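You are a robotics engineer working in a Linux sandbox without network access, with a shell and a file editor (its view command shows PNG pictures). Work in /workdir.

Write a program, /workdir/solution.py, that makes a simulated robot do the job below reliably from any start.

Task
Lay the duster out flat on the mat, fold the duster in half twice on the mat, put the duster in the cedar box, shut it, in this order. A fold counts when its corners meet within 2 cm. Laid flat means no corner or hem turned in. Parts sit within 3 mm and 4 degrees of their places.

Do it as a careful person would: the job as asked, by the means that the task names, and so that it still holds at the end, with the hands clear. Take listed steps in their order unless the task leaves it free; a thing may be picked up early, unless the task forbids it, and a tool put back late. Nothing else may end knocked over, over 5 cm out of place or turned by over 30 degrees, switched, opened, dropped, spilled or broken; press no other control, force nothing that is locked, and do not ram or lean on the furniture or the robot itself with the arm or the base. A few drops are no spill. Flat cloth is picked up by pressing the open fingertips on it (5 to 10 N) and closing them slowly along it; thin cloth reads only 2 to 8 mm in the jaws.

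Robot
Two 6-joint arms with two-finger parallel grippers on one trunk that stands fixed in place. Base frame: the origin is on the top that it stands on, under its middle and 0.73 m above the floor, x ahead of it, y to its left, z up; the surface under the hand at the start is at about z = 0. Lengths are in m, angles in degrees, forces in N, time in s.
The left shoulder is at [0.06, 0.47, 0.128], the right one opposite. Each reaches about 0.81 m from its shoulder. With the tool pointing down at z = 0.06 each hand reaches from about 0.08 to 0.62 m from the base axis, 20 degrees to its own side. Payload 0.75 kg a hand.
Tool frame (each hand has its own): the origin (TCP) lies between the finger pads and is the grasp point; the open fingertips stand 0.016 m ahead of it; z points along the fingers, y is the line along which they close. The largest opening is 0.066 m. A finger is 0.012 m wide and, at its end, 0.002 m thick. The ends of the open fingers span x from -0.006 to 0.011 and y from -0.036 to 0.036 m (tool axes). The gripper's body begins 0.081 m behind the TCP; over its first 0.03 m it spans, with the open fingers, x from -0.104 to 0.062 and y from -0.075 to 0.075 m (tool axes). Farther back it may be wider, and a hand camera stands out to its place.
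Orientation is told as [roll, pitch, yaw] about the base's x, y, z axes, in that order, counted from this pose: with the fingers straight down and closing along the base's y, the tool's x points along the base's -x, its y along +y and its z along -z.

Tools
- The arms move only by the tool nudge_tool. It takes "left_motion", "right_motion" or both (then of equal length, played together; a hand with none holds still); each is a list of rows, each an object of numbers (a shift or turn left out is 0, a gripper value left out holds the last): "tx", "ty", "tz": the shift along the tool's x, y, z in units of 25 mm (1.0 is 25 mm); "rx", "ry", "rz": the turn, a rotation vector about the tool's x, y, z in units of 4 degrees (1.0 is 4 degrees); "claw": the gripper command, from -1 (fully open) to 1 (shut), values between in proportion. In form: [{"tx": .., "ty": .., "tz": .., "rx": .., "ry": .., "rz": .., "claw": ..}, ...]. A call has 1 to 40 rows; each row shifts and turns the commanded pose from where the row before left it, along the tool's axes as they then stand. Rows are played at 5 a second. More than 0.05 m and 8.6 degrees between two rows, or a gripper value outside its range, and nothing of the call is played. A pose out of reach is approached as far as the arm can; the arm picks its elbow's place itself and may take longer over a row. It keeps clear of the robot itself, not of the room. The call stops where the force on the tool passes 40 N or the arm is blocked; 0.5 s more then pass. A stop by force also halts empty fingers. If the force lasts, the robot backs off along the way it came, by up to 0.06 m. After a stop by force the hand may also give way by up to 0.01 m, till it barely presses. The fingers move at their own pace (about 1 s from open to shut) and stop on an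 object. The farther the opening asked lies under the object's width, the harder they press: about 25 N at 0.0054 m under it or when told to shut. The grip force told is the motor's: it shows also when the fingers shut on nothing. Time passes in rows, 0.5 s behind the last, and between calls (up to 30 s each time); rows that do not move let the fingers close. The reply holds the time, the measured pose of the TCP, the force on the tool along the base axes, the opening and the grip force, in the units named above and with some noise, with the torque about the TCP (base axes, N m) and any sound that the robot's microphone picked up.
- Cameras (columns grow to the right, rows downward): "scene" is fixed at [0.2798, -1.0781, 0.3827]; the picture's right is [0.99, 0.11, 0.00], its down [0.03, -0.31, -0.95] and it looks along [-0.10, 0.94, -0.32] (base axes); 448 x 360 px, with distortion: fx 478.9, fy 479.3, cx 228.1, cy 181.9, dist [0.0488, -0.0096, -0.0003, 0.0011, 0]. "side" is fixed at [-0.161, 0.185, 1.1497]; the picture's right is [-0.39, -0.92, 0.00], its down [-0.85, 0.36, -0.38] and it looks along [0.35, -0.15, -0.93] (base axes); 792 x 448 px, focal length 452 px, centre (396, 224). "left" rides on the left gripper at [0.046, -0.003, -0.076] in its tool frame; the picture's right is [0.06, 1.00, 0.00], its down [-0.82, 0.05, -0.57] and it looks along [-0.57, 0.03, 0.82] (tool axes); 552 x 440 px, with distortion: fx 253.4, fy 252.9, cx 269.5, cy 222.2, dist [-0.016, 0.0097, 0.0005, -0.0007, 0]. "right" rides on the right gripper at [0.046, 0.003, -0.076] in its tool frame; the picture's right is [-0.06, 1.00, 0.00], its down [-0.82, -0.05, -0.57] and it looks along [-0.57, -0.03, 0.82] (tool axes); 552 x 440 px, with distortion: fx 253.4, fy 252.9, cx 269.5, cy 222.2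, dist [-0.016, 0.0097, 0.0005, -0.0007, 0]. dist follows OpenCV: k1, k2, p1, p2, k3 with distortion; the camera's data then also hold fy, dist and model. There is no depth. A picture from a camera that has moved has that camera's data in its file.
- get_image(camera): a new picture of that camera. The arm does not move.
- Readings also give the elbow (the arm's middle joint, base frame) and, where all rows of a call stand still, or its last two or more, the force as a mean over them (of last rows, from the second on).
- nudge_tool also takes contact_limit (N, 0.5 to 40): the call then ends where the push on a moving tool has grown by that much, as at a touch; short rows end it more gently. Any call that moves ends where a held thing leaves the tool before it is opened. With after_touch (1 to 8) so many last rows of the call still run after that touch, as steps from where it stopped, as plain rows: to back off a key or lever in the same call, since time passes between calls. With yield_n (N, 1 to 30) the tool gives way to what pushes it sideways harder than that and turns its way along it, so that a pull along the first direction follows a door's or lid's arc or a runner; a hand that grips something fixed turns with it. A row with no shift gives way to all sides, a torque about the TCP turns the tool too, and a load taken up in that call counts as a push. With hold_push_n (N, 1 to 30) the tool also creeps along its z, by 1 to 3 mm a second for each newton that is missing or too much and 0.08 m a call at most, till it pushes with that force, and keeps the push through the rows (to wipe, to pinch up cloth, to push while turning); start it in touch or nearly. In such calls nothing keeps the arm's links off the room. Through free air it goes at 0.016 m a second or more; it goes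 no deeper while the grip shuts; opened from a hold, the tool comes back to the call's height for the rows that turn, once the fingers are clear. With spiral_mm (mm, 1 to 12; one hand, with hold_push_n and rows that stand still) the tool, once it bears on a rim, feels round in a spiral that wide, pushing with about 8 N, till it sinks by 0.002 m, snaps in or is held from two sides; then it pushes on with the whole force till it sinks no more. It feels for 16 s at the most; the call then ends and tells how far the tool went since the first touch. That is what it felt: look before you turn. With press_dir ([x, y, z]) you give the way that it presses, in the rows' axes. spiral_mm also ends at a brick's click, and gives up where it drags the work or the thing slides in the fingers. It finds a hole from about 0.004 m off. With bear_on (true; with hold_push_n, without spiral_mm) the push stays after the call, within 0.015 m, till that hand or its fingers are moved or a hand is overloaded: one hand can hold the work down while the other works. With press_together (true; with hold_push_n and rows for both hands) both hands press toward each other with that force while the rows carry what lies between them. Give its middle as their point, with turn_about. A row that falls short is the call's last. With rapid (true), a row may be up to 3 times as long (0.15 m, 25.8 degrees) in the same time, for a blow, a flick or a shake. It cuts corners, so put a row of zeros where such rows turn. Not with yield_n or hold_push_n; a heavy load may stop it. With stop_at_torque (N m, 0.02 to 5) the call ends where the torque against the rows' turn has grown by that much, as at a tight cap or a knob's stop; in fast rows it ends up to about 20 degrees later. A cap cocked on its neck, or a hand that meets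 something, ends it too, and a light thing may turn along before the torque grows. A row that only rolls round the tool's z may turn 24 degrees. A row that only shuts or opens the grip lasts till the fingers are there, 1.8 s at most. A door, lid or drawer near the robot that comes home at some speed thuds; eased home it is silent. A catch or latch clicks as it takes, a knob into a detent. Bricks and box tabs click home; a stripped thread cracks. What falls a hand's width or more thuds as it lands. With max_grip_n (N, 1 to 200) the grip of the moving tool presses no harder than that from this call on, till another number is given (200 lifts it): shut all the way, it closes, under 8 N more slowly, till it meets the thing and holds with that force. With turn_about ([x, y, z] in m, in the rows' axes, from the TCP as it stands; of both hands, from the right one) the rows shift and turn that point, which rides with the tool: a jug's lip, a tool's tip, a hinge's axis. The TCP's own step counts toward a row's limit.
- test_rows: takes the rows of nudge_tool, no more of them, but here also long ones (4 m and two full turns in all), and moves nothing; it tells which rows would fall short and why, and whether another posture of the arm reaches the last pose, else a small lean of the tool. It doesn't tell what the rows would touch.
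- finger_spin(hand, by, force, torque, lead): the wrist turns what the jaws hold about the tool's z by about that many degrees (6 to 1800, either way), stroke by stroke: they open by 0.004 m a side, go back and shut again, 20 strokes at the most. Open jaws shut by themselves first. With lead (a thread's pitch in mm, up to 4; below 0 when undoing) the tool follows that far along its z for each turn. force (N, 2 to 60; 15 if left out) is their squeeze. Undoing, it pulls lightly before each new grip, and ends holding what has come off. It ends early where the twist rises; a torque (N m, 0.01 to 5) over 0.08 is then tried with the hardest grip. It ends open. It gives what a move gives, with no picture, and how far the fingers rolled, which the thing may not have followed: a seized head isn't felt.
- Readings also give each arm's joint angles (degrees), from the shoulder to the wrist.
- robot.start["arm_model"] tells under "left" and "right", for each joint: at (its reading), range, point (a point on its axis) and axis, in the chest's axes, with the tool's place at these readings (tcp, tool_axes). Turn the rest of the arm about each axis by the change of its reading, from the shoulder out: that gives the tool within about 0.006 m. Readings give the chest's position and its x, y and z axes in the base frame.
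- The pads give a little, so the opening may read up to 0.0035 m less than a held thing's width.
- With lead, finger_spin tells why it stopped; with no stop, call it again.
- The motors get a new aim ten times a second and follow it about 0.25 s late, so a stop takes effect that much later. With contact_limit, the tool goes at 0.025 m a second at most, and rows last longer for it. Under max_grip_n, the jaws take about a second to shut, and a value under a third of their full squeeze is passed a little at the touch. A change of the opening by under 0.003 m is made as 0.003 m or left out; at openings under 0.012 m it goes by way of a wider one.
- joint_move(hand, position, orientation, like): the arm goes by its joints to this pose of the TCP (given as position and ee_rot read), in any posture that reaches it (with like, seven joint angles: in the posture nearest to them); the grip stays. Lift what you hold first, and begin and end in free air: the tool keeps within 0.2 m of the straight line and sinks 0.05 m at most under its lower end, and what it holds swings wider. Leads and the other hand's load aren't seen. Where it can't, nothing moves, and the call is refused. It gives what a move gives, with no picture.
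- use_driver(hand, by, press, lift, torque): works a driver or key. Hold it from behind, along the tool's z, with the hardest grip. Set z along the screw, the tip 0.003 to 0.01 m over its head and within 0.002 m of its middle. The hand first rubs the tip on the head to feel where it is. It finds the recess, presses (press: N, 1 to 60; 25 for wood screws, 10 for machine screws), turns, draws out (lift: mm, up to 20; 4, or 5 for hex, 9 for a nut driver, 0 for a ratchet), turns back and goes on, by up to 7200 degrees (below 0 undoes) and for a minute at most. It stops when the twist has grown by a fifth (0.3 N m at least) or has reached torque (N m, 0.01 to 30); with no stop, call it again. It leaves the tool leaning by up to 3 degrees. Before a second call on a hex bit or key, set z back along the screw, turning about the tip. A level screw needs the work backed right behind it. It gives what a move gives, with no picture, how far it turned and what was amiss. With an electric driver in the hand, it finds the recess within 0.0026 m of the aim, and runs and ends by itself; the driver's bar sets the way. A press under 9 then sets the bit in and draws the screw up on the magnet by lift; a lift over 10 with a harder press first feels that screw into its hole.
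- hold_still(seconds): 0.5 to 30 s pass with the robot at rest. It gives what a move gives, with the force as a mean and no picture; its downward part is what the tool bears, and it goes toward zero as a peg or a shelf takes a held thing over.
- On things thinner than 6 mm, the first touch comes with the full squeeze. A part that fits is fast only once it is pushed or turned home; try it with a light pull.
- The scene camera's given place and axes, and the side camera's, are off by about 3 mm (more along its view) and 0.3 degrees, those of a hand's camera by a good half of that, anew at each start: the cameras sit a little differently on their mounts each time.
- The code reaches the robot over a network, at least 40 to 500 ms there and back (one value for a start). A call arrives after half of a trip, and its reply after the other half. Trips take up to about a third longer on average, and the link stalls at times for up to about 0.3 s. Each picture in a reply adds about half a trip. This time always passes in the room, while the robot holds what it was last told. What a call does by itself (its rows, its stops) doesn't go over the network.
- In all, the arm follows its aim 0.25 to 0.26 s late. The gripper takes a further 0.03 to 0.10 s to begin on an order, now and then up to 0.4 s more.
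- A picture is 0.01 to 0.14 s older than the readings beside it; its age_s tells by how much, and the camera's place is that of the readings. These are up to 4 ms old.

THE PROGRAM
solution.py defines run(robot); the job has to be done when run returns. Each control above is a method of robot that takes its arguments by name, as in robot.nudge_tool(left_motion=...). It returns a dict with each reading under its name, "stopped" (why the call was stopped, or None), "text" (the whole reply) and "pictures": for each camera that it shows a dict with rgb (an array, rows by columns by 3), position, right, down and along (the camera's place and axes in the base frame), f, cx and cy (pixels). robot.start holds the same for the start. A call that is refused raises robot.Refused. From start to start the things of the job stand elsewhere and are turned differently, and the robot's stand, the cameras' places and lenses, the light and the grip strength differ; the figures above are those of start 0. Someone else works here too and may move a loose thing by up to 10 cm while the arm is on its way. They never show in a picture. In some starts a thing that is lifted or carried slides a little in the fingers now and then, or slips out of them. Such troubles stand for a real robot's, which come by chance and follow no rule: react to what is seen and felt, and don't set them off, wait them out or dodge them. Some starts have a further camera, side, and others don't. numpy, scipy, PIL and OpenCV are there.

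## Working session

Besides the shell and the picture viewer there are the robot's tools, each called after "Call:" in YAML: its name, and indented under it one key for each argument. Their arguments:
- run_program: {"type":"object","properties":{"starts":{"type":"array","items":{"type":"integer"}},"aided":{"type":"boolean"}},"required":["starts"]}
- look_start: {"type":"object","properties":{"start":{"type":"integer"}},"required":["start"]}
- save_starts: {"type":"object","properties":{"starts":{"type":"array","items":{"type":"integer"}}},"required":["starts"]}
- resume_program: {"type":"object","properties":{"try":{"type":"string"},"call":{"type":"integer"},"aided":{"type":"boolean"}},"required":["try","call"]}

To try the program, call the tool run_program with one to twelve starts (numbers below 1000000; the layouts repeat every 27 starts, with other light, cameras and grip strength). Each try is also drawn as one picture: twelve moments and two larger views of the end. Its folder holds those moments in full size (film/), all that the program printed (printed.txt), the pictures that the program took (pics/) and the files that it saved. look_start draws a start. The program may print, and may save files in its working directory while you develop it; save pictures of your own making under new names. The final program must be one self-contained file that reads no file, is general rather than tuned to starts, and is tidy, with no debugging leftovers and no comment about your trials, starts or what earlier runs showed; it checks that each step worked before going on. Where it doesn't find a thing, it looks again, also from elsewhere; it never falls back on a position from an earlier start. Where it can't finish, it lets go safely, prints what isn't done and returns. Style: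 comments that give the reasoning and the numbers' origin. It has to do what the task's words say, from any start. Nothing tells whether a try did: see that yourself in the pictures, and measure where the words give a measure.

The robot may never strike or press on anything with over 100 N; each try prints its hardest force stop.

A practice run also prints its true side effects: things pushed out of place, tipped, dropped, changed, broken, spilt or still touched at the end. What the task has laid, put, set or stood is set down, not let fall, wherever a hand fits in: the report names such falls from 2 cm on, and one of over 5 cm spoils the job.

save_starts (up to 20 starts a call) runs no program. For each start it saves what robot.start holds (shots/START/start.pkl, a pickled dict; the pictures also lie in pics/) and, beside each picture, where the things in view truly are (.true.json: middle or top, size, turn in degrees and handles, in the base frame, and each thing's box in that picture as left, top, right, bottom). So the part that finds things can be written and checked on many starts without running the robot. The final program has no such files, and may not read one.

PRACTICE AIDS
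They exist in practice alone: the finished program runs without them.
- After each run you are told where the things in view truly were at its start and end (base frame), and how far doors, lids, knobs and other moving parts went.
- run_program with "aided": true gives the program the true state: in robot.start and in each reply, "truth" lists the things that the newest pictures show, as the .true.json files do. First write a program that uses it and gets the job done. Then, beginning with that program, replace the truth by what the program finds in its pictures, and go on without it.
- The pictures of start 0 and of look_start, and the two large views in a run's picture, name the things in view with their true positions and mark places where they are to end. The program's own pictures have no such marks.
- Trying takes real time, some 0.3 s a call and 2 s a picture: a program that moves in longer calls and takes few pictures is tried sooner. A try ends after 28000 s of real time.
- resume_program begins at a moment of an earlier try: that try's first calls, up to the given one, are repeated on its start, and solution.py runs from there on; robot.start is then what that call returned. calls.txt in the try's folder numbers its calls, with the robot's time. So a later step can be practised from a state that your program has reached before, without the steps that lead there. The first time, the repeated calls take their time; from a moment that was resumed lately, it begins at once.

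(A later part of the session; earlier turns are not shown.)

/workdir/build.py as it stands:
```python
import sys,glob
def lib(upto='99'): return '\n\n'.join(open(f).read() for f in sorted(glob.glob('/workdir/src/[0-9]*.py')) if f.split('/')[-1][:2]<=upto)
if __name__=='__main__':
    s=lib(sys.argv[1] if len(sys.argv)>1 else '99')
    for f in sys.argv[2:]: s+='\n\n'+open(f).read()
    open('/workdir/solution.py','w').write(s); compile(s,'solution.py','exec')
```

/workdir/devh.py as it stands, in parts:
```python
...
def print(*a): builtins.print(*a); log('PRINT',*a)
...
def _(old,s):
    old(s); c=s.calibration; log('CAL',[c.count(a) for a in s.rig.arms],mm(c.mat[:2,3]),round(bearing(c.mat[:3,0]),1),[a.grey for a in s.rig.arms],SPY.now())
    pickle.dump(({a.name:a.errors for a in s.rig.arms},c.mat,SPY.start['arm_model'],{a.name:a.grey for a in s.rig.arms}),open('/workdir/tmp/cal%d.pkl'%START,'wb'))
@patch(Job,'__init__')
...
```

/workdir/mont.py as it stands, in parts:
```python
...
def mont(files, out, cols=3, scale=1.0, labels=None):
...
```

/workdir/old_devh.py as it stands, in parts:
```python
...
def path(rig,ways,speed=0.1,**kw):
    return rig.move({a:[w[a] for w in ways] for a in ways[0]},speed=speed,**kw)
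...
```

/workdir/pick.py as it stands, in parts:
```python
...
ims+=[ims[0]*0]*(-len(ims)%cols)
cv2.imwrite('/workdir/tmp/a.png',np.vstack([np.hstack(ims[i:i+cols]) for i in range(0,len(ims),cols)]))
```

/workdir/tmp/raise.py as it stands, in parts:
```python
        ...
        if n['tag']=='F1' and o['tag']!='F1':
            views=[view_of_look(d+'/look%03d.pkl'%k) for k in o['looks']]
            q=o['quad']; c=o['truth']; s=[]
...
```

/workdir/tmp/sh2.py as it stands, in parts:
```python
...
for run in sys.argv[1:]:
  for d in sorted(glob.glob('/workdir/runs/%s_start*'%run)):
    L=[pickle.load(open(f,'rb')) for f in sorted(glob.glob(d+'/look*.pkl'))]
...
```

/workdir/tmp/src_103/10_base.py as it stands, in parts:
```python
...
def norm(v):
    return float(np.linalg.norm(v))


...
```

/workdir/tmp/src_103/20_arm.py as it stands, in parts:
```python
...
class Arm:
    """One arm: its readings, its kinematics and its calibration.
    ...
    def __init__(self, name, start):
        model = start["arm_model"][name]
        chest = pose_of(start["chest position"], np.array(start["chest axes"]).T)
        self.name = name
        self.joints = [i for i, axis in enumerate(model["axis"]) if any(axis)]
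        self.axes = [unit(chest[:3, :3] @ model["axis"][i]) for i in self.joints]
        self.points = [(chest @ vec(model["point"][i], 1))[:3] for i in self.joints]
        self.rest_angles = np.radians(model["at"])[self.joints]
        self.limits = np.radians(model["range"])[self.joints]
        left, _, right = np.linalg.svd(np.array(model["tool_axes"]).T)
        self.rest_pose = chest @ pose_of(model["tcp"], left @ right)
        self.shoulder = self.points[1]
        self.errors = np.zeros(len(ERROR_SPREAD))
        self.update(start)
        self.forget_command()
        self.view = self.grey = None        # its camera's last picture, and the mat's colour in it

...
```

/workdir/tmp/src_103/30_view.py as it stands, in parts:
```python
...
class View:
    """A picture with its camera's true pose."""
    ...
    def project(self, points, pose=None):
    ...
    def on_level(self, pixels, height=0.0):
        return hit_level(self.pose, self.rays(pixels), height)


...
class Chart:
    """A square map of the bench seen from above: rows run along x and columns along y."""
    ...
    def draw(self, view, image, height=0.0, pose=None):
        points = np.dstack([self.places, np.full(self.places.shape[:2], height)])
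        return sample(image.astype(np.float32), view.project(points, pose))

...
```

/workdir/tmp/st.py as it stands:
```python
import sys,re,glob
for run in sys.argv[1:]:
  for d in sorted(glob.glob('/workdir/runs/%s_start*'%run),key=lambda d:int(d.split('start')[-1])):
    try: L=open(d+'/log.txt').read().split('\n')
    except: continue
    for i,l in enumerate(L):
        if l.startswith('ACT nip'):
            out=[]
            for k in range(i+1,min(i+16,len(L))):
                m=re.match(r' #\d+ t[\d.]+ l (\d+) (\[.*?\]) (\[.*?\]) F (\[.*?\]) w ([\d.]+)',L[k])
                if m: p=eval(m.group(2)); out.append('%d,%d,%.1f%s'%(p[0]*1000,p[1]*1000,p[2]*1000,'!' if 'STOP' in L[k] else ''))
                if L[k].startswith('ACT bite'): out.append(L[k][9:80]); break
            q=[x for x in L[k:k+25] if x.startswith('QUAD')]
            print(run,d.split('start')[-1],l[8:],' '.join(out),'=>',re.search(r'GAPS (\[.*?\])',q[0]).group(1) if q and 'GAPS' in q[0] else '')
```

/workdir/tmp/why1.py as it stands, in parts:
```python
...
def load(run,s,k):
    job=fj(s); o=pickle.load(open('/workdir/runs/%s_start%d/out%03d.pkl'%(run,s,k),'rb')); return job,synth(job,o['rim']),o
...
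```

```bash
cd /workdir; cat sheet.py; cat src/30_view.py; grep -h "^QUAD" runs/103*/log.txt | grep " F2 \| box " | sed 's/tip.*stray/stray/; s/true sides.*top/top/' | cut -c1-260
```

```text
# sheet.py RUN cols size start... : one row (or more) per start
from outv import *
run,cols,size=sys.argv[1],int(sys.argv[2]),float(sys.argv[3]); ims=[];labs=[]
ds=sorted(glob.glob('runs/%s_start*'%run),key=lambda d:int(d.split('start')[-1]))
for d in ds:
    if sys.argv[4:] and d.split('start')[-1] not in sys.argv[4:]: continue
    r=[outim(f,size,1590//cols) for f in sorted(glob.glob(d+'/out*.pkl'))]
    ims+=[x[0] for x in r]; labs+=[x[1] for x in r]
    while len(ims)%cols: ims.append(ims[-1]*0); labs.append('')
mont(ims,'tmp/a.png',cols,1,labs)
# ---------------------------------------------------------------- pictures

def sample(image, pixels):
    """The image's values at an array of (column, row) places; NaN outside of it."""
    flat = pixels.reshape(-1, 2).astype(np.float32)
    count = len(flat)
    flat = np.vstack([flat, np.zeros((-count % 1000, 2), np.float32)]).reshape(-1, 1000, 2)
    values = cv2.remap(image, flat, None, cv2.INTER_LINEAR, borderValue=(np.nan,) * 3)
    return values.reshape(-1, *image.shape[2:])[:count].reshape(pixels.shape[:-1] + image.shape[2:])


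def disc(radius):
    return cv2.getStructuringElement(cv2.MORPH_ELLIPSE, (2 * radius + 1,) * 2)


def grow(mask, radius):
    return cv2.dilate(mask.astype(np.uint8), disc(radius)) > 0


def shrink(mask, radius):
    return ~grow(~mask, radius)


def blur(image, sigma):
    return cv2.GaussianBlur(image.astype(np.float32), (0, 0), sigma)


class View:
    """A picture with its camera's true pose."""

    def __init__(self, picture, arm=None):
        self.rgb = blur(picture["rgb"], 0.7)
        self.focal = vec(picture["f"], picture.get("fy", picture["f"]))
        self.middle = vec(picture["cx"], picture["cy"])
        self.distortion = vec(picture.get("dist", np.zeros(5)))
        left, _, right = np.linalg.svd(np.array([picture[k] for k in ("right", "down", "along")]).T)
        self.told = self.pose = pose_of(picture["position"], left @ right)
        self.arm = arm
        if arm is not None:
            self.angles, self.tool = arm.angles, arm.pose
            self.pose = arm.camera_pose(self.angles, self.told)

    def project(self, points, pose=None):
        pose = self.pose if pose is None else pose
        q = (points - pose[:3, 3]) @ pose[:3, :3]
        x, y = (q[..., i] / np.maximum(q[..., 2], 1e-3) for i in (0, 1))
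        r2 = np.minimum(x * x + y * y, 3.0)     # the lens model holds within the picture only
        k1, k2, p1, p2, k3 = self.distortion
        k = 1 + r2 * (k1 + r2 * (k2 + r2 * k3))
        bent = np.stack([x * k + 2 * p1 * x * y + p2 * (r2 + 2 * x * x),
                         y * k + 2 * p2 * x * y + p1 * (r2 + 2 * y * y)], -1)
        pixels = np.clip(bent * self.focal + self.middle, -1e4, 1e4)
        return np.where(q[..., 2:] > 1e-3, pixels, -1e4)

    def rays(self, pixels):
        """Directions in the camera's own axes."""
        K = np.array([[self.focal[0], 0, self.middle[0]], [0, self.focal[1], self.middle[1]], [0, 0, 1]])
        flat = cv2.undistortPoints(np.asarray(pixels, float).reshape(-1, 1, 2), K, self.distortion)
        return np.c_[flat.reshape(-1, 2), np.ones(len(flat))]

    def on_level(self, pixels, height=0.0):
        return hit_level(self.pose, self.rays(pixels), height)


def hit_level(pose, rays, height=0.0):
    """Where a camera's rays meet the level at this height."""
    rays = rays @ pose[:3, :3].T
    return pose[:3, 3] + rays * ((height - pose[2, 3]) / np.minimum(rays[:, 2:], -1e-3))


class Chart:
    """A square map of the bench seen from above: rows run along x and columns along y."""

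    def __init__(self, middle, size, cell):
        self.cell = cell
        self.origin = np.asarray(middle[:2], float) - size / 2
        steps = np.arange(round(size / cell) + 1) * cell
        self.places = self.origin + np.stack(np.meshgrid(steps, steps, indexing="ij"), -1)

    def draw(self, view, image, height=0.0, pose=None):
        points = np.dstack([self.places, np.full(self.places.shape[:2], height)])
        return sample(image.astype(np.float32), view.project(points, pose))

    def at(self, layer, places):
        return sample(layer.astype(np.float32), ((places - self.origin) / self.cell)[..., ::-1])
QUAD 22 F2 t963 #556 open 0.27 mid [174, -85] sides [135, 143, 137, 138] diag [196, 195] blunt [4, 3, 5, 6] stray 5 top 0.021 z[5, 3, 3, 3] GAPS [11, 2, 18, 23, 12, 19] [[113, -160, 5], [119, -155, 13], [118, -153, 14], [124, -140, 3]]
QUAD 23 box t1024 #591 open 0.26 mid [288, 208] sides [131, 137, 137, 143] diag [196, 191] blunt [3, 2, 4, 10] stray 9 top 0.036 z[35, 31, 32, 27] GAPS [14, 2, 5, 14, 14, 5] [[219, 143, 35], [231, 149, 31], [230, 151, 32], [228, 151, 27]]
QUAD 15 F2 t806 #401 open 0.27 mid [169, -104] sides [146, 139, 129, 144] diag [203, 191] blunt [14, 5, 2, 7] stray 11 top 0.03 z[18, 14, 27, 27] GAPS [17, 28, 13, 20, 24, 16] [[94, -167, 18], [108, -166, 27], [110, -175, 1], [113, -173, 14]]
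QUAD 16 F2 t808 #404 open 0.27 mid [169, -103] sides [147, 140, 129, 146] diag [204, 193] blunt [15, 6, 1, 8] stray 11 top 0.03 z[18, 14, 27, 27] GAPS [17, 28, 13, 20, 24, 16] [[94, -167, 18], [108, -166, 27], [110, -175, 1], [113, -173, 14]]
QUAD 7 F2 t348 #187 open 0.26 mid [177, -106] sides [140, 138, 135, 136] diag [199, 189] blunt [5, 2, 4, 2] stray 3 top 0.021 z[5, 1, 1, 14] GAPS [5, 15, 9, 9, 12, 10] [[115, -176, 5], [116, -174, 1], [108, -172, 14], [107, -173, 5]]
QUAD 8 box t413 #219 open 0.26 mid [287, 208] sides [142, 135, 129, 137] diag [192, 192] blunt [7, 3, 3, 4] stray 4 top 0.034 z[21, 18, 18, 21] GAPS [4, 10, 9, 9, 7, 11] [[229, 132, 21], [231, 133, 18], [228, 135, 27], [222, 138, 21]]
QUAD 7 F2 t263 #174 open 0.27 mid [167, -87] sides [140, 141, 136, 137] diag [201, 190] blunt [6, 1, 6, 4] stray 4 top 0.02 z[3, 3, 1, 1] GAPS [8, 15, 12, 19, 16, 14] [[104, -160, 3], [111, -157, 1], [116, -165, 13], [122, -166, 3]]
QUAD 8 box t320 #206 open 0.26 mid [285, 219] sides [136, 135, 137, 131] diag [194, 187] blunt [3, 4, 0, 2] stray 2 top 0.038 z[20, 31, 31, 31] GAPS [6, 22, 15, 16, 25, 10] [[218, 147, 20], [224, 148, 18], [234, 162, 31], [233, 151, 21]]
QUAD 7 F2 t365 #196 open 0.27 mid [169, -112] sides [139, 135, 137, 140] diag [197, 192] blunt [5, 3, 1, 7] stray 6 top 0.017 z[3, 1, 1, 1] GAPS [5, 11, 8, 7, 9, 9] [[105, -181, 2], [110, -180, 1], [105, -185, 10], [106, -188, 3]]
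QUAD 8 box t433 #231 open 0.22 mid [284, 215] sides [124, 141, 106, 133] diag [177, 180] blunt [3, 6, 4, 2] stray 4 top 0.052 z[20, 18, 18, 29] GAPS [4, 12, 9, 4, 9, 8] [[226, 147, 20], [229, 144, 18], [224, 148, 29], [222, 148, 20]]
QUAD 9 F2 t374 #226 open 0.26 mid [168, -103] sides [137, 138, 135, 134] diag [196, 189] blunt [3, 5, 1, 2] stray 5 top 0.024 z[4, 3, 19, 19] GAPS [6, 3, 18, 17, 8, 16] [[106, -176, 4], [111, -173, 3], [110, -171, 1], [109, -170, 19]]
QUAD 10 box t430 #258 open 0.25 mid [294, 220] sides [141, 132, 126, 138] diag [192, 188] blunt [8, 3, 1, 2] stray 5 top 0.034 z[22, 22, 32, 32] GAPS [9, 4, 16, 12, 9, 12] [[225, 150, 22], [233, 145, 22], [231, 145, 18], [231, 152, 32]]
QUAD 20 F2 t862 #517 open 0.26 mid [160, -105] sides [138, 138, 133, 138] diag [196, 191] blunt [4, 6, 1, 3] stray 4 top 0.027 z[4, 8, 8, 1] GAPS [9, 7, 9, 10, 4, 6] [[100, -182, 4], [109, -184, 3], [103, -181, 1], [109, -181, 8]]
QUAD 21 box t920 #549 open 0.22 mid [288, 201] sides [133, 119, 127, 132] diag [177, 184] blunt [5, 2, 20, 19] stray 15 top 0.047 z[21, 26, 26, 21] GAPS [6, 2, 15, 16, 7, 13] [[226, 135, 21], [231, 131, 20], [230, 130, 18], [241, 136, 26]]
QUAD 22 box t925 #552 open 0.24 mid [295, 203] sides [145, 123, 124, 140] diag [184, 191] blunt [6, 4, 18, 18] stray 15 top 0.047 z[18, 26, 26, 26] GAPS [6, 2, 15, 16, 7, 13] [[226, 135, 21], [231, 131, 20], [230, 130, 18], [241, 136, 26]]
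QUAD 19 F2 t868 #473 open 0.27 mid [160, -97] sides [140, 133, 132, 148] diag [197, 193] blunt [9, 2, 6, 6] stray 7 top 0.024 z[1, 13, 3, 1] GAPS [12, 13, 17, 24, 15, 15] [[98, -167, 1], [110, -167, 3], [107, -179, 1], [118, -174, 13]]
QUAD 20 F2 t871 #476 open 0.27 mid [160, -97] sides [141, 134, 134, 148] diag [199, 195] blunt [9, 2, 7, 7] stray 7 top 0.024 z[1, 13, 3, 1] GAPS [12, 13, 17, 24, 15, 15] [[98, -167, 1], [110, -167, 3], [107, -179, 1], [118, -174, 13]]
QUAD 17 F2 t797 #464 open 0.26 mid [162, -98] sides [137, 138, 137, 135] diag [194, 193] blunt [3, 3, 4, 3] stray 3 top 0.016 z[11, 14, 14, 9] GAPS [5, 9, 15, 8, 10, 6] [[98, -172, 11], [101, -169, 9], [98, -173, 1], [105, -169, 14]]
QUAD 18 box t870 #508 open 0.25 mid [288, 203] sides [131, 134, 132, 139] diag [187, 192] blunt [3, 2, 1, 8] stray 7 top 0.035 z[27, 30, 30, 27] GAPS [8, 11, 19, 12, 15, 9] [[221, 142, 27], [224, 135, 27], [221, 130, 18], [232, 139, 30]]
QUAD 8 F2 t354 #202 open 0.27 mid [158, -116] sides [140, 136, 135, 140] diag [198, 191] blunt [4, 2, 2, 2] stray 3 top 0.026 z[2, 3, 3, 1] GAPS [11, 8, 9, 10, 3, 5] [[86, -186, 2], [97, -186, 3], [89, -185, 1], [95, -189, 6]]
QUAD 9 box t414 #237 open 0.24 mid [297, 208] sides [132, 133, 124, 137] diag [188, 184] blunt [5, 1, 2, 1] stray 4 top 0.044 z[18, 23, 20, 20] GAPS [11, 10, 12, 12, 4, 3] [[230, 141, 20], [240, 137, 20], [230, 137, 18], [241, 136, 23]]
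QUAD 19 F2 t690 #404 open 0.26 mid [175, -100] sides [140, 139, 135, 134] diag [196, 191] blunt [4, 1, 4, 1] stray 3 top 0.026 z[15, 20, 8, 15] GAPS [4, 14, 12, 12, 11, 12] [[114, -166, 8], [116, -170, 8], [106, -164, 15], [116, -168, 20]]
QUAD 20 box t757 #439 open 0.18 mid [291, 250] sides [119, 152, 155, 93] diag [199, 162] blunt [4, 6, 11, 17] stray 40 top 0.082 z[29, 29, 35, 45] GAPS [6, 30, 16, 26, 34, 24] [[205, 218, 29], [205, 220, 35], [205, 248, 45], [216, 241, 35]]
```

```bash
cd /workdir; cat > tmp/ds.py <<'E'
import sys,glob,pickle,numpy as np
sys.path.insert(0,'/workdir/tmp'); sys.path.insert(0,'/workdir')
import build; exec(build.lib())
mm=lambda x: np.round(np.asarray(x,float)*1000).astype(int).tolist()
def view_of_look(f):
    d=pickle.load(open(f,'rb')); st=dict(d['read']); st['arm_model']=d['model']
    if 'chest position' not in st: return None
    a=Arm(d['cam'],st); a.errors=d['errors'][d['cam']]; a.grey=d['grey'][d['cam']]
    pic=dict(d['pic']); pic['rgb']=cv2.imdecode(pic['rgb'],1)
    v=View(pic,a); v.raw=pic['rgb']; return v
def gap(c): return max(norm(a-b) for a in c for b in c)
def cases(runs,tags=('F2','box')):
  for run in runs:
    for d in sorted(glob.glob('/workdir/runs/%s_start*'%run)):
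        last=None
        for f in sorted(glob.glob(d+'/out*.pkl')):
            o=pickle.load(open(f,'rb'))
            if o['tag'] in tags and o['truth'] is not None and gap(o['truth'])<(0.05 if o['tag']!='F1' else 1):
                if last is not None and np.abs(last-o['truth']).max()<0.001: continue
                last=o['truth']; o['name']=d.split('/')[-1].replace('_start',':')+' '+o['tag']; o['dir']=d
                o['views']=[view_of_look(d+'/look%03d.pkl'%k) for k in o['looks']]
                yield o
if __name__=='__main__':
    from mont import mont
    ims=[];labs=[]
    for o in cases(sys.argv[1:]):
        v=o['views'][0]; c=o['truth']; h=c[:,2].mean()
        ch=Chart(o['quad'].mean(0),0.19,0.0005)
        im=np.nan_to_num(ch.draw(v,v.raw,h))[::-1,::-1]
        g=im[...,1]; m=np.median(g[150:230,150:230]); im=np.clip((np.repeat(g[...,None],3,2)/m-1)*400+150,0,255).astype(np.uint8).copy()
        for p in c:
            q=v.on_level(v.project(p[None]),h)[0][:2]; r,k=(q-ch.origin)/ch.cell; n=len(im)-1
            cv2.circle(im,(int(n-k),int(n-r)),2,(255,0,0) if p[2]>=np.sort(c[:,2])[2] else (0,255,255),-1)
        ims.append(im); labs.append('%s g%d z%s'%(o['name'],gap(c)*1000,mm(np.sort(c[:,2]))))
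    mont(ims[:16],'/workdir/tmp/a.png',4,1,labs[:16]); print(len(ims))
E
python3 tmp/ds.py 103
```

```text
20
```

View /workdir/tmp/a.png

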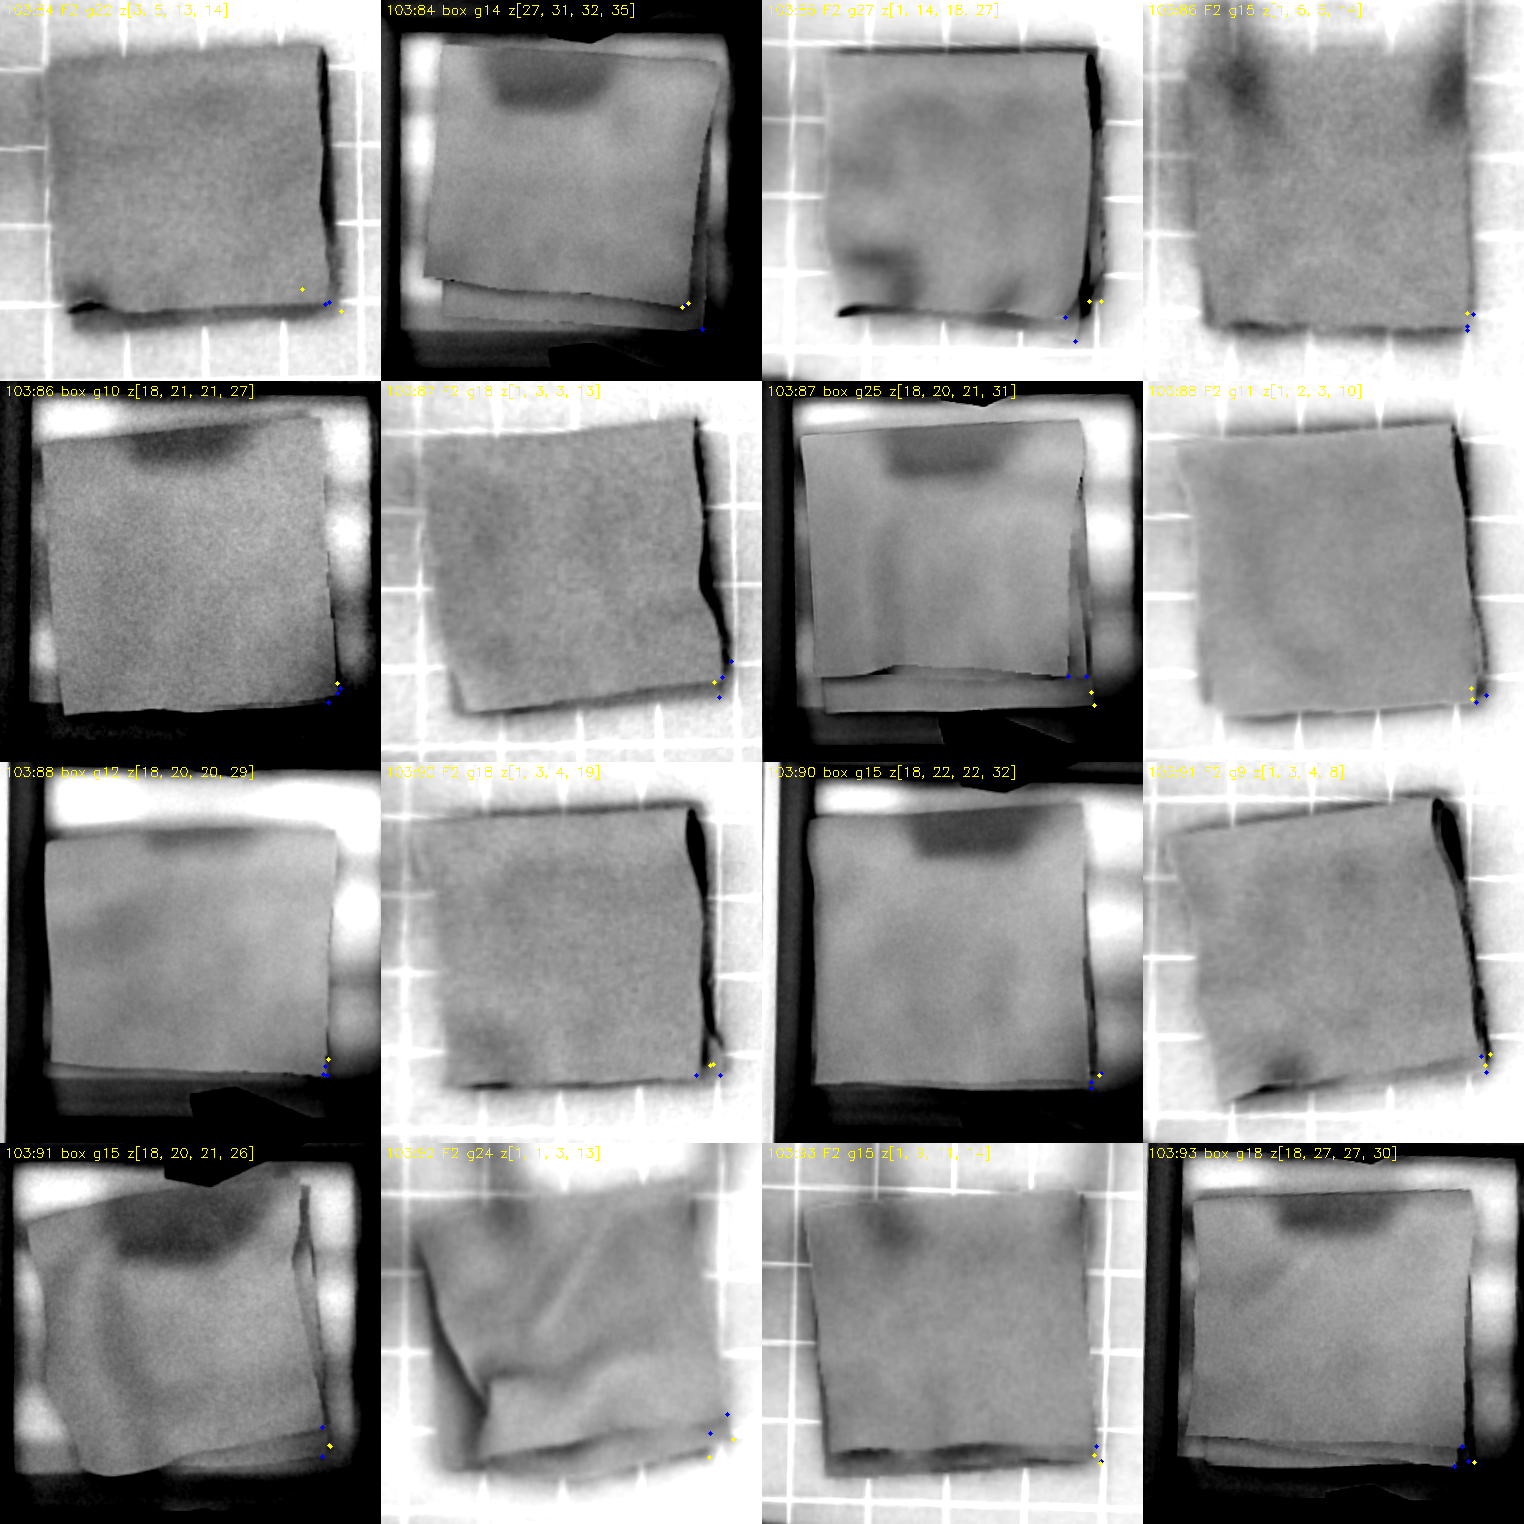

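```bash
cd /workdir; diff tmp/src_097/75_fold.py src/75_fold.py; python3 pick.py 103 4 395 87:37 95:63 84:67 91:64 86:36 88:38 90:37 94:38; grep -A16 "STEP stow" runs/103_start87/log.txt | cut -c1-200; grep -A34 "STEP stow" runs/103_start95/log.txt | cut -c1-200
```

```text
37c37
<     CREASE_LAG, CORNER_LAG = (0.0, 0.012), (0.009, 0.011)
---
>     CREASE_LAG, CORNER_LAG = (0.0, 0.008), (0.006, 0.005)
39c39
<     RAMP = ((0.0, 0.015, 0), (0.005, 0.03, 25), (0.015, 0.055, 25), (0.03, 0.078, 20), (0.047, 0.1, 12))
---
>     RAMP = ((0.0, 0.015, 0), (0.005, 0.03, 25), (0.015, 0.055, 25), (0.03, 0.078, 20), (0.047, 0.093, 12))
64c64
<         self.grips = {left: Grip(self.starts[left] + aside * self.BITE / 2, attitude(yaw, lean), -aside)}
---
>         self.grips = {left: Grip(self.starts[left] + aside * self.BITE / 2, attitude(yaw, lean), -aside).anchored()}
153a154,156
>     # The left hand's lower fingertip on its way under the packet, as (distance outside it, height).
>     # Above 6 mm it may pass between the packet's halves, and below 2 mm it digs into the mat.
>     RUN = ((0.024, 0.012), (0.02, 0.0075), (0.013, 0.0045), (0.002, 0.004), (-0.011, 0.004), (-0.025, 0.0045))
172,173c175
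<         self.entry, *self.run = [skimming(edge + way * aside, R, FULL_OPENING, height)
<                                  for way, height in ((0.022, 0.012), (0.022, 0.006), (-0.025, 0.006))]
---
>         self.entry, *self.run = [skimming(edge + way * aside, R, FULL_OPENING, height) for way, height in self.RUN]
194,195c196,198
<             lead = left.aim[:3, 3] - left.pose[:3, 3]
<             if not rig.move({left: [shifted(pose, lead) for pose in self.run]}, speed=0.04):
---
>             # Each step puts right what friction made the last one miss.
>             if not any(rig.move({left: shifted(left.aim, pose[:3, 3] - left.pose[:3, 3])}, speed=0.04)
>                        for pose in self.run):
199c202,203
<             if not holding([left]):
---
>             # All four layers read 3 mm or more, and the upper half alone 2.4 mm.
>             if not 0.0027 < left.width < 0.012:
202c206
<         return holding([left]) and left.width < 0.012
---
>         return holding([left])
STEP stow t263 #174
 #176 t266.2 l 8 [0.2698, 0.1875, 0.1795] [-2.2, 23.9, -90.8] F [-6.8, 10.6, -5.4] w 0.0659 0.1   
 #177 look 36 left 
FOUND box [286.2 210.5] [0.7236] (array([285.8, 210. ,  35. ]), -90.0, 0) t266 #177
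 #178 t268.9 r 7 [0.2703, -0.2845, 0.2145] [-4.1, 3.6, 53.0] F [-0.2, 0.4, 4.4] w 0.0655 0.2   
 #179 t271.1 l 8 [0.2704, 0.2629, 0.2123] [-1.8, 0.2, -51.0] F [8.3, -7.5, 4.1] w 0.0659 0.0   
PLAN Stow tried 1 tests 1 cpu 0.1 
 #181 t274.0 r 11 [0.227, -0.0181, 0.0255] [42.8, 3.2, 87.4] F [1.5, 2.1, 3.6] w 0.0395 0.0   
 #182 t275.0 r 2 [0.2281, -0.0175, 0.026] [43.2, 2.4, 87.5] F [-3.6, -4.5, 2.7] w 0.0395 0.1   
 #183 t276.2 r 3 [0.2287, -0.0166, 0.0217] [43.3, 2.6, 87.5] F [-7.7, -12.6, 3.0] w 0.0395 0.1   
 #184 t278.0 r 6 [0.218, -0.0395, 0.0198] [43.7, 2.6, 87.2] F [11.2, 13.8, 0.4] w 0.0393 0.1   
 #185 t279.2 r 3 [0.2161, -0.0414, 0.0197] [43.5, 2.6, 86.9] F [12.5, 13.2, 0.1] w 0.0393 0.0   
 #186 t281.5 r 9 [0.2181, -0.0424, 0.013] [43.4, 3.3, 88.0] F [-8.49, -11.04, 1.95] w 0.0027 5.4   
ACT nip True 0.0027
 #187 t283.3 r 6 [0.2148, -0.0548, 0.0357] [66.1, 2.5, 73.6] F [6.9, 9.1, -7.4] w 0.0027 5.0   
 #188 t284.3 r 2 [0.215, -0.051, 0.0511] [66.5, 0.9, 72.7] F [5.1, 6.4, -6.3] w 0.0027 5.1   
 #189 t288.2 l 13 [0.1547, -0.0156, 0.0481] [-45.2, 1.0, 8.6] F [0.1, -2.1, 0.3] w 0.0659 0.1   
STEP stow t690 #404
 #407 t694.1 l 10 [0.2682, 0.2001, 0.1823] [0.9, 26.6, -86.7] F [-6.6, 10.6, -3.9] w 0.066 0.1   
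 #407 t694.1 r 10 [0.2628, -0.2752, 0.212] [2.3, 3.9, 50.8] F [6.7, 6.3, 4.7] w 0.066 0.1   
 #408 look 62 left 
FOUND box [294.1 202.8] [-0.2257] (array([294. , 202.6,  35. ]), -90.0, 0) t694 #408
 #409 t697.2 l 8 [0.2657, 0.2762, 0.2108] [0.5, 2.0, -47.6] F [6.6, -7.9, 4.5] w 0.066 0.1   
PLAN Stow tried 1 tests 1 cpu 0.2 
 #411 t700.2 r 10 [0.244, -0.033, 0.0414] [47.8, 1.2, 77.7] F [1.3, 2.1, 3.6] w 0.0399 0.0   
 #412 t701.2 r 2 [0.244, -0.03, 0.0416] [48.6, 0.8, 77.0] F [-7.8, -9.2, 1.4] w 0.0399 0.0   
 #413 t702.5 r 3 [0.247, -0.0284, 0.0391] [48.5, 0.6, 76.8] F [-9.3, -10.8, 2.2] w 0.0399 0.0   
 #414 t704.3 r 6 [0.2351, -0.0485, 0.0358] [48.4, 1.1, 77.0] F [11.3, 12.2, -1.7] w 0.0399 0.1   
 #415 t705.6 r 3 [0.2319, -0.051, 0.0357] [48.1, 1.3, 76.7] F [11.9, 10.8, -0.1] w 0.0399 0.0   
 #416 t708.0 r 9 [0.2305, -0.0519, 0.0319] [48.3, 1.2, 77.6] F [-9.23, -9.16, 4.13] w 0.0066 24.4   
ACT nip True 0.0066
 #417 t709.9 r 6 [0.2374, -0.0637, 0.0554] [70.8, 1.6, 62.2] F [8.2, 9.4, -7.3] w 0.0063 23.6   
 #418 t711.0 r 2 [0.2397, -0.06, 0.0729] [71.4, -0.7, 61.4] F [9.0, 8.2, -7.2] w 0.0063 23.5   
 #419 t714.3 l 13 [0.1611, -0.024, 0.0434] [-44.7, 1.8, 2.0] F [0.6, -1.0, 2.4] w 0.066 0.2   
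 #420 t715.4 l 2 [0.1599, -0.0227, 0.0391] [-43.8, 3.0, 3.1] F [-2.4, 9.5, 3.0] w 0.066 0.0   
 #421 t716.6 l 3 [0.1605, -0.0314, 0.04] [-43.7, 3.0, 3.2] F [-2.5, 9.3, 3.4] w 0.066 0.1   
 #422 t717.9 l 3 [0.1588, -0.0382, 0.0378] [-43.7, 3.1, 3.0] F [-3.0, 9.9, 3.6] w 0.066 0.0   
 #423 t719.1 l 3 [0.1603, -0.0491, 0.0361] [-43.7, 3.0, 3.2] F [-3.3, 9.6, 3.2] w 0.066 0.0   
 #424 t720.6 l 4 [0.1616, -0.062, 0.0358] [-43.8, 2.9, 3.2] F [-4.1, 10.2, 3.3] w 0.066 0.0   
 #425 t722.1 l 4 [0.1613, -0.0755, 0.0354] [-43.6, 2.5, 3.2] F [-4.2, 10.4, 3.7] w 0.066 0.4   
 #426 t731.3 l 9 [0.1601, -0.0768, 0.0358] [-43.6, 2.8, 3.1] F [-2.12, 7.57, 2.37] w 0.0043 32.5   
 #427 t732.9 r 4 [0.2394, -0.0612, 0.0768] [71.8, -0.9, 61.5] F [-0.48, 0.29, -2.08] w 0.0201 0.1   
 #428 t734.8 r 6 [0.2782, -0.084, 0.0946] [72.0, -0.8, 61.0] F [-4.4, -1.5, -2.7] w 0.0201 0.0   
 #429 look 63 left bite
ACT bite True 0.0043 [166, -90, 28] [8, 27, 20, 9, 20, 14] t735 #429
 #430 t737.9 r 11 [0.2632, -0.276, 0.2111] [2.5, 3.8, 50.9] F [7.0, 5.5, 4.3] w 0.066 0.0   
 #431 t744.6 l 30 [0.2735, 0.2337, 0.0495] [-34.9, 2.2, 1.1] F [2.9, -0.8, 5.6] w 0.0043 33.1   
 #432 t746.1 l 4 [0.2721, 0.2317, 0.0489] [-34.4, 2.9, 1.6] F [-6.4, 4.8, -1.0] w 0.0198 0.0   
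 #433 t748.6 l 9 [0.2703, 0.2865, 0.1268] [-34.3, 3.5, 1.3] F [1.5, -1.7, -7.5] w 0.0198 0.1   
 #435 t752.6 l 16 [0.2915, 0.2035, 0.1811] [0.8, 26.1, -86.6] F [-7.3, 11.2, -4.4] w 0.066 0.0   
 #436 look 64 left 
FOUND box [294.1 202.9] [-0.2354] (array([294. , 202.6,  35. ]), -90.0, 0) t753 #436
```

View /workdir/tmp/a.png

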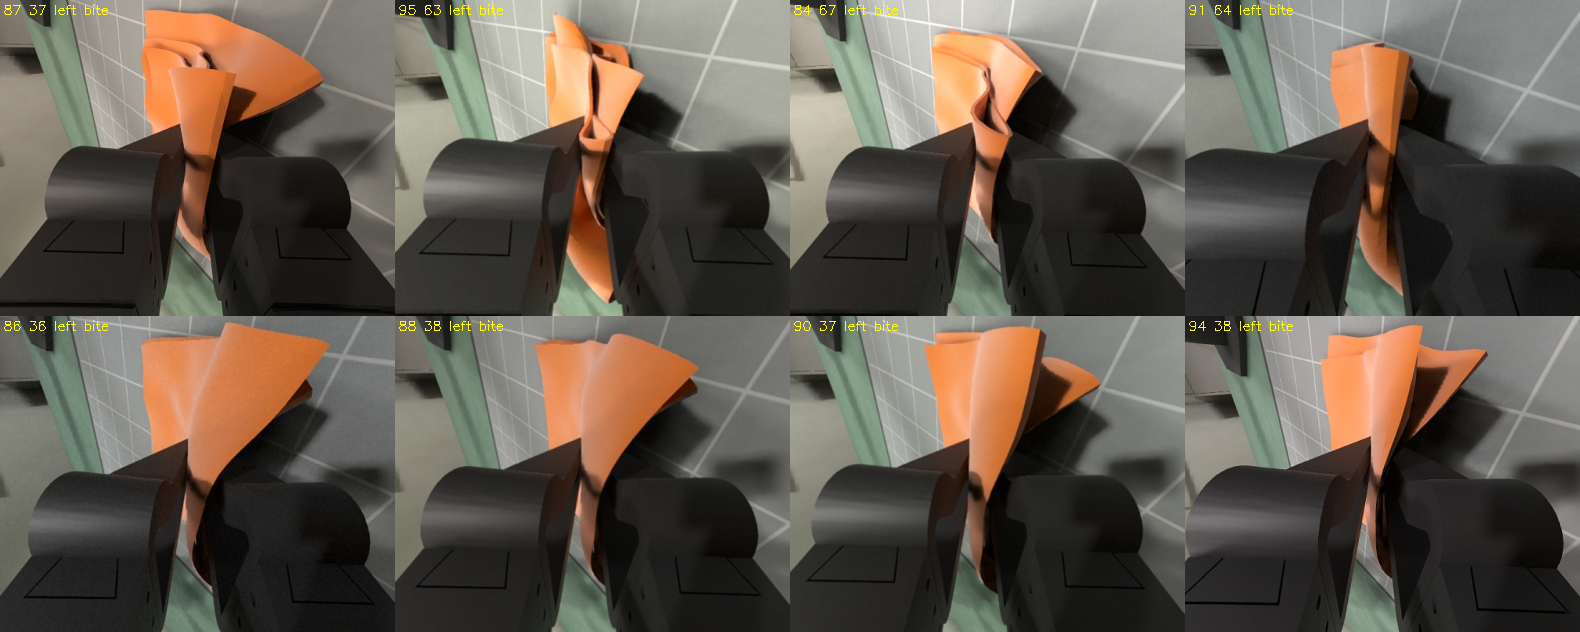

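```bash
cd /workdir; ls -d tmp/src*; for v in tmp/src_09*; do echo == $v; diff <(sed -n '/^class Stow/,$p' $v/75_fold.py) <(sed -n '/^class Stow/,$p' tmp/src_097/75_fold.py); done; python3 tmp/st.py 091 095; ls runs/103_start87/film | head -20
```

```text
tmp/src_0427
tmp/src_097
tmp/src_103
tmp/src_1145
tmp/src_1240
tmp/src_1415
tmp/src_1600
tmp/src_1710
tmp/src_1925
tmp/src_2030
tmp/src_2200
== tmp/src_097
091 50 True 0.0033 147,-14,47.5 148,-14,44.7 152,-59,37.7 150,-61,37.9 True 0.003 [160, -71, 26] [12, 10, 19, 26, 14, 15] t731 #411 => [8, 9, 22, 30, 12, 21]
091 51 True 0.004 162,-28,55.8 164,-29,51.9 165,-76,45.5 164,-78,45.2 True 0.0035 [158, -89, 24] [3, 14, 9, 7, 13, 7] t358 #208 => [5, 9, 9, 4, 11, 4]
091 52 True 0.0038 163,-30,46.1 160,-31,44.2 162,-80,42.0 161,-81,42.1 True 0.0032 [161, -92, 29] [8, 4, 12, 2, 10, 9] t329 #195 => [12, 4, 17, 6, 13, 18]
091 53 True 0.0031 153,-34,46.4 155,-34,43.4 155,-79,37.1 153,-81,35.7 True 0.0029 [163, -87, 24] [6, 12, 14, 4, 13, 7] t567 #349 => [2, 12, 14, 3, 13, 3]
091 54 True 0.0044 162,-23,43.3 163,-24,43.5 162,-67,38.0 160,-68,38.4 True 0.0031 [154, -78, 26] [5, 12, 9, 14, 14, 10] t706 #447 => [3, 15, 8, 14, 13, 14]
091 56 True 0.004 155,-29,43.2 160,-31,43.8 167,-78,37.2 166,-79,37.0 True 0.0032 [167, -93, 26] [11, 4, 10, 17, 7, 10] t649 #392 => [11, 3, 6, 17, 11, 9]
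091 58 False 0.0 False 0.0659 [274, 272, 199] [5, 13, 28, 11, 18, 15] t348 #221 => [5, 13, 28, 11, 18, 15]
091 58 False 0.0 False 0.0659 [273, 273, 199] [5, 12, 28, 11, 18, 16] t378 #244 => [5, 12, 28, 11, 18, 16]
091 58 False 0.0 False 0.0659 [274, 273, 199] [5, 13, 28, 11, 18, 16] t404 #264 => [5, 13, 28, 11, 18, 16]
091 58 True 0.0035 144,-46,49.3 158,-43,45.7 163,-88,38.4 162,-90,38.1 True 0.0034 [167, -105, 26] [12, 9, 2, 8, 6, 9] t838 #507 => [10, 5, 2, 8, 6, 4]
091 59 True 0.0034 161,-26,45.7 162,-29,45.2 152,-69,38.7 151,-71,39.6 True 0.0031 [151, -81, 27] [6, 13, 8, 3, 10, 9] t368 #212 => [5, 15, 13, 1, 14, 7]
095 60 True 0.0036 162,-20,45.2 164,-20,44.3 166,-69,40.9 164,-70,41.1 True 0.0032 [162, -78, 27] [10, 19, 4, 23, 25, 16] t889 #486 => [11, 14, 6, 18, 20, 9]
095 61 True 0.0035 168,-23,56.1 167,-20,47.7 170,-63,39.7 167,-64,39.2 True 0.0044 [172, -76, 26] [9, 8, 19, 5, 14, 13] t979 #525 => [12, 9, 16, 5, 18, 8]
095 69 True 0.0086 141,-44,48.4 153,-43,43.4 155,-97,43.0 154,-97,41.9 True 0.004 [150, -105, 26] [11, 15, 42, 23, 25, 30] t863 #460 => [13, 12, 37, 18, 24, 27]
095 71 True 0.0061 132,-39,47.9 146,-36,44.5 152,-84,38.4 150,-85,38.7 True 0.003 [156, -92, 26] [4, 7, 15, 18, 10, 19] t669 #343 => [2, 4, 15, 17, 5, 16]
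00_0s.png
01_21s.png
02_47s.png
03_69s.png
04_87s.png
05_125s.png
06_151s.png
07_187s.png
08_214s.png
09_254s.png
10_317s.png
11_362s.png
```

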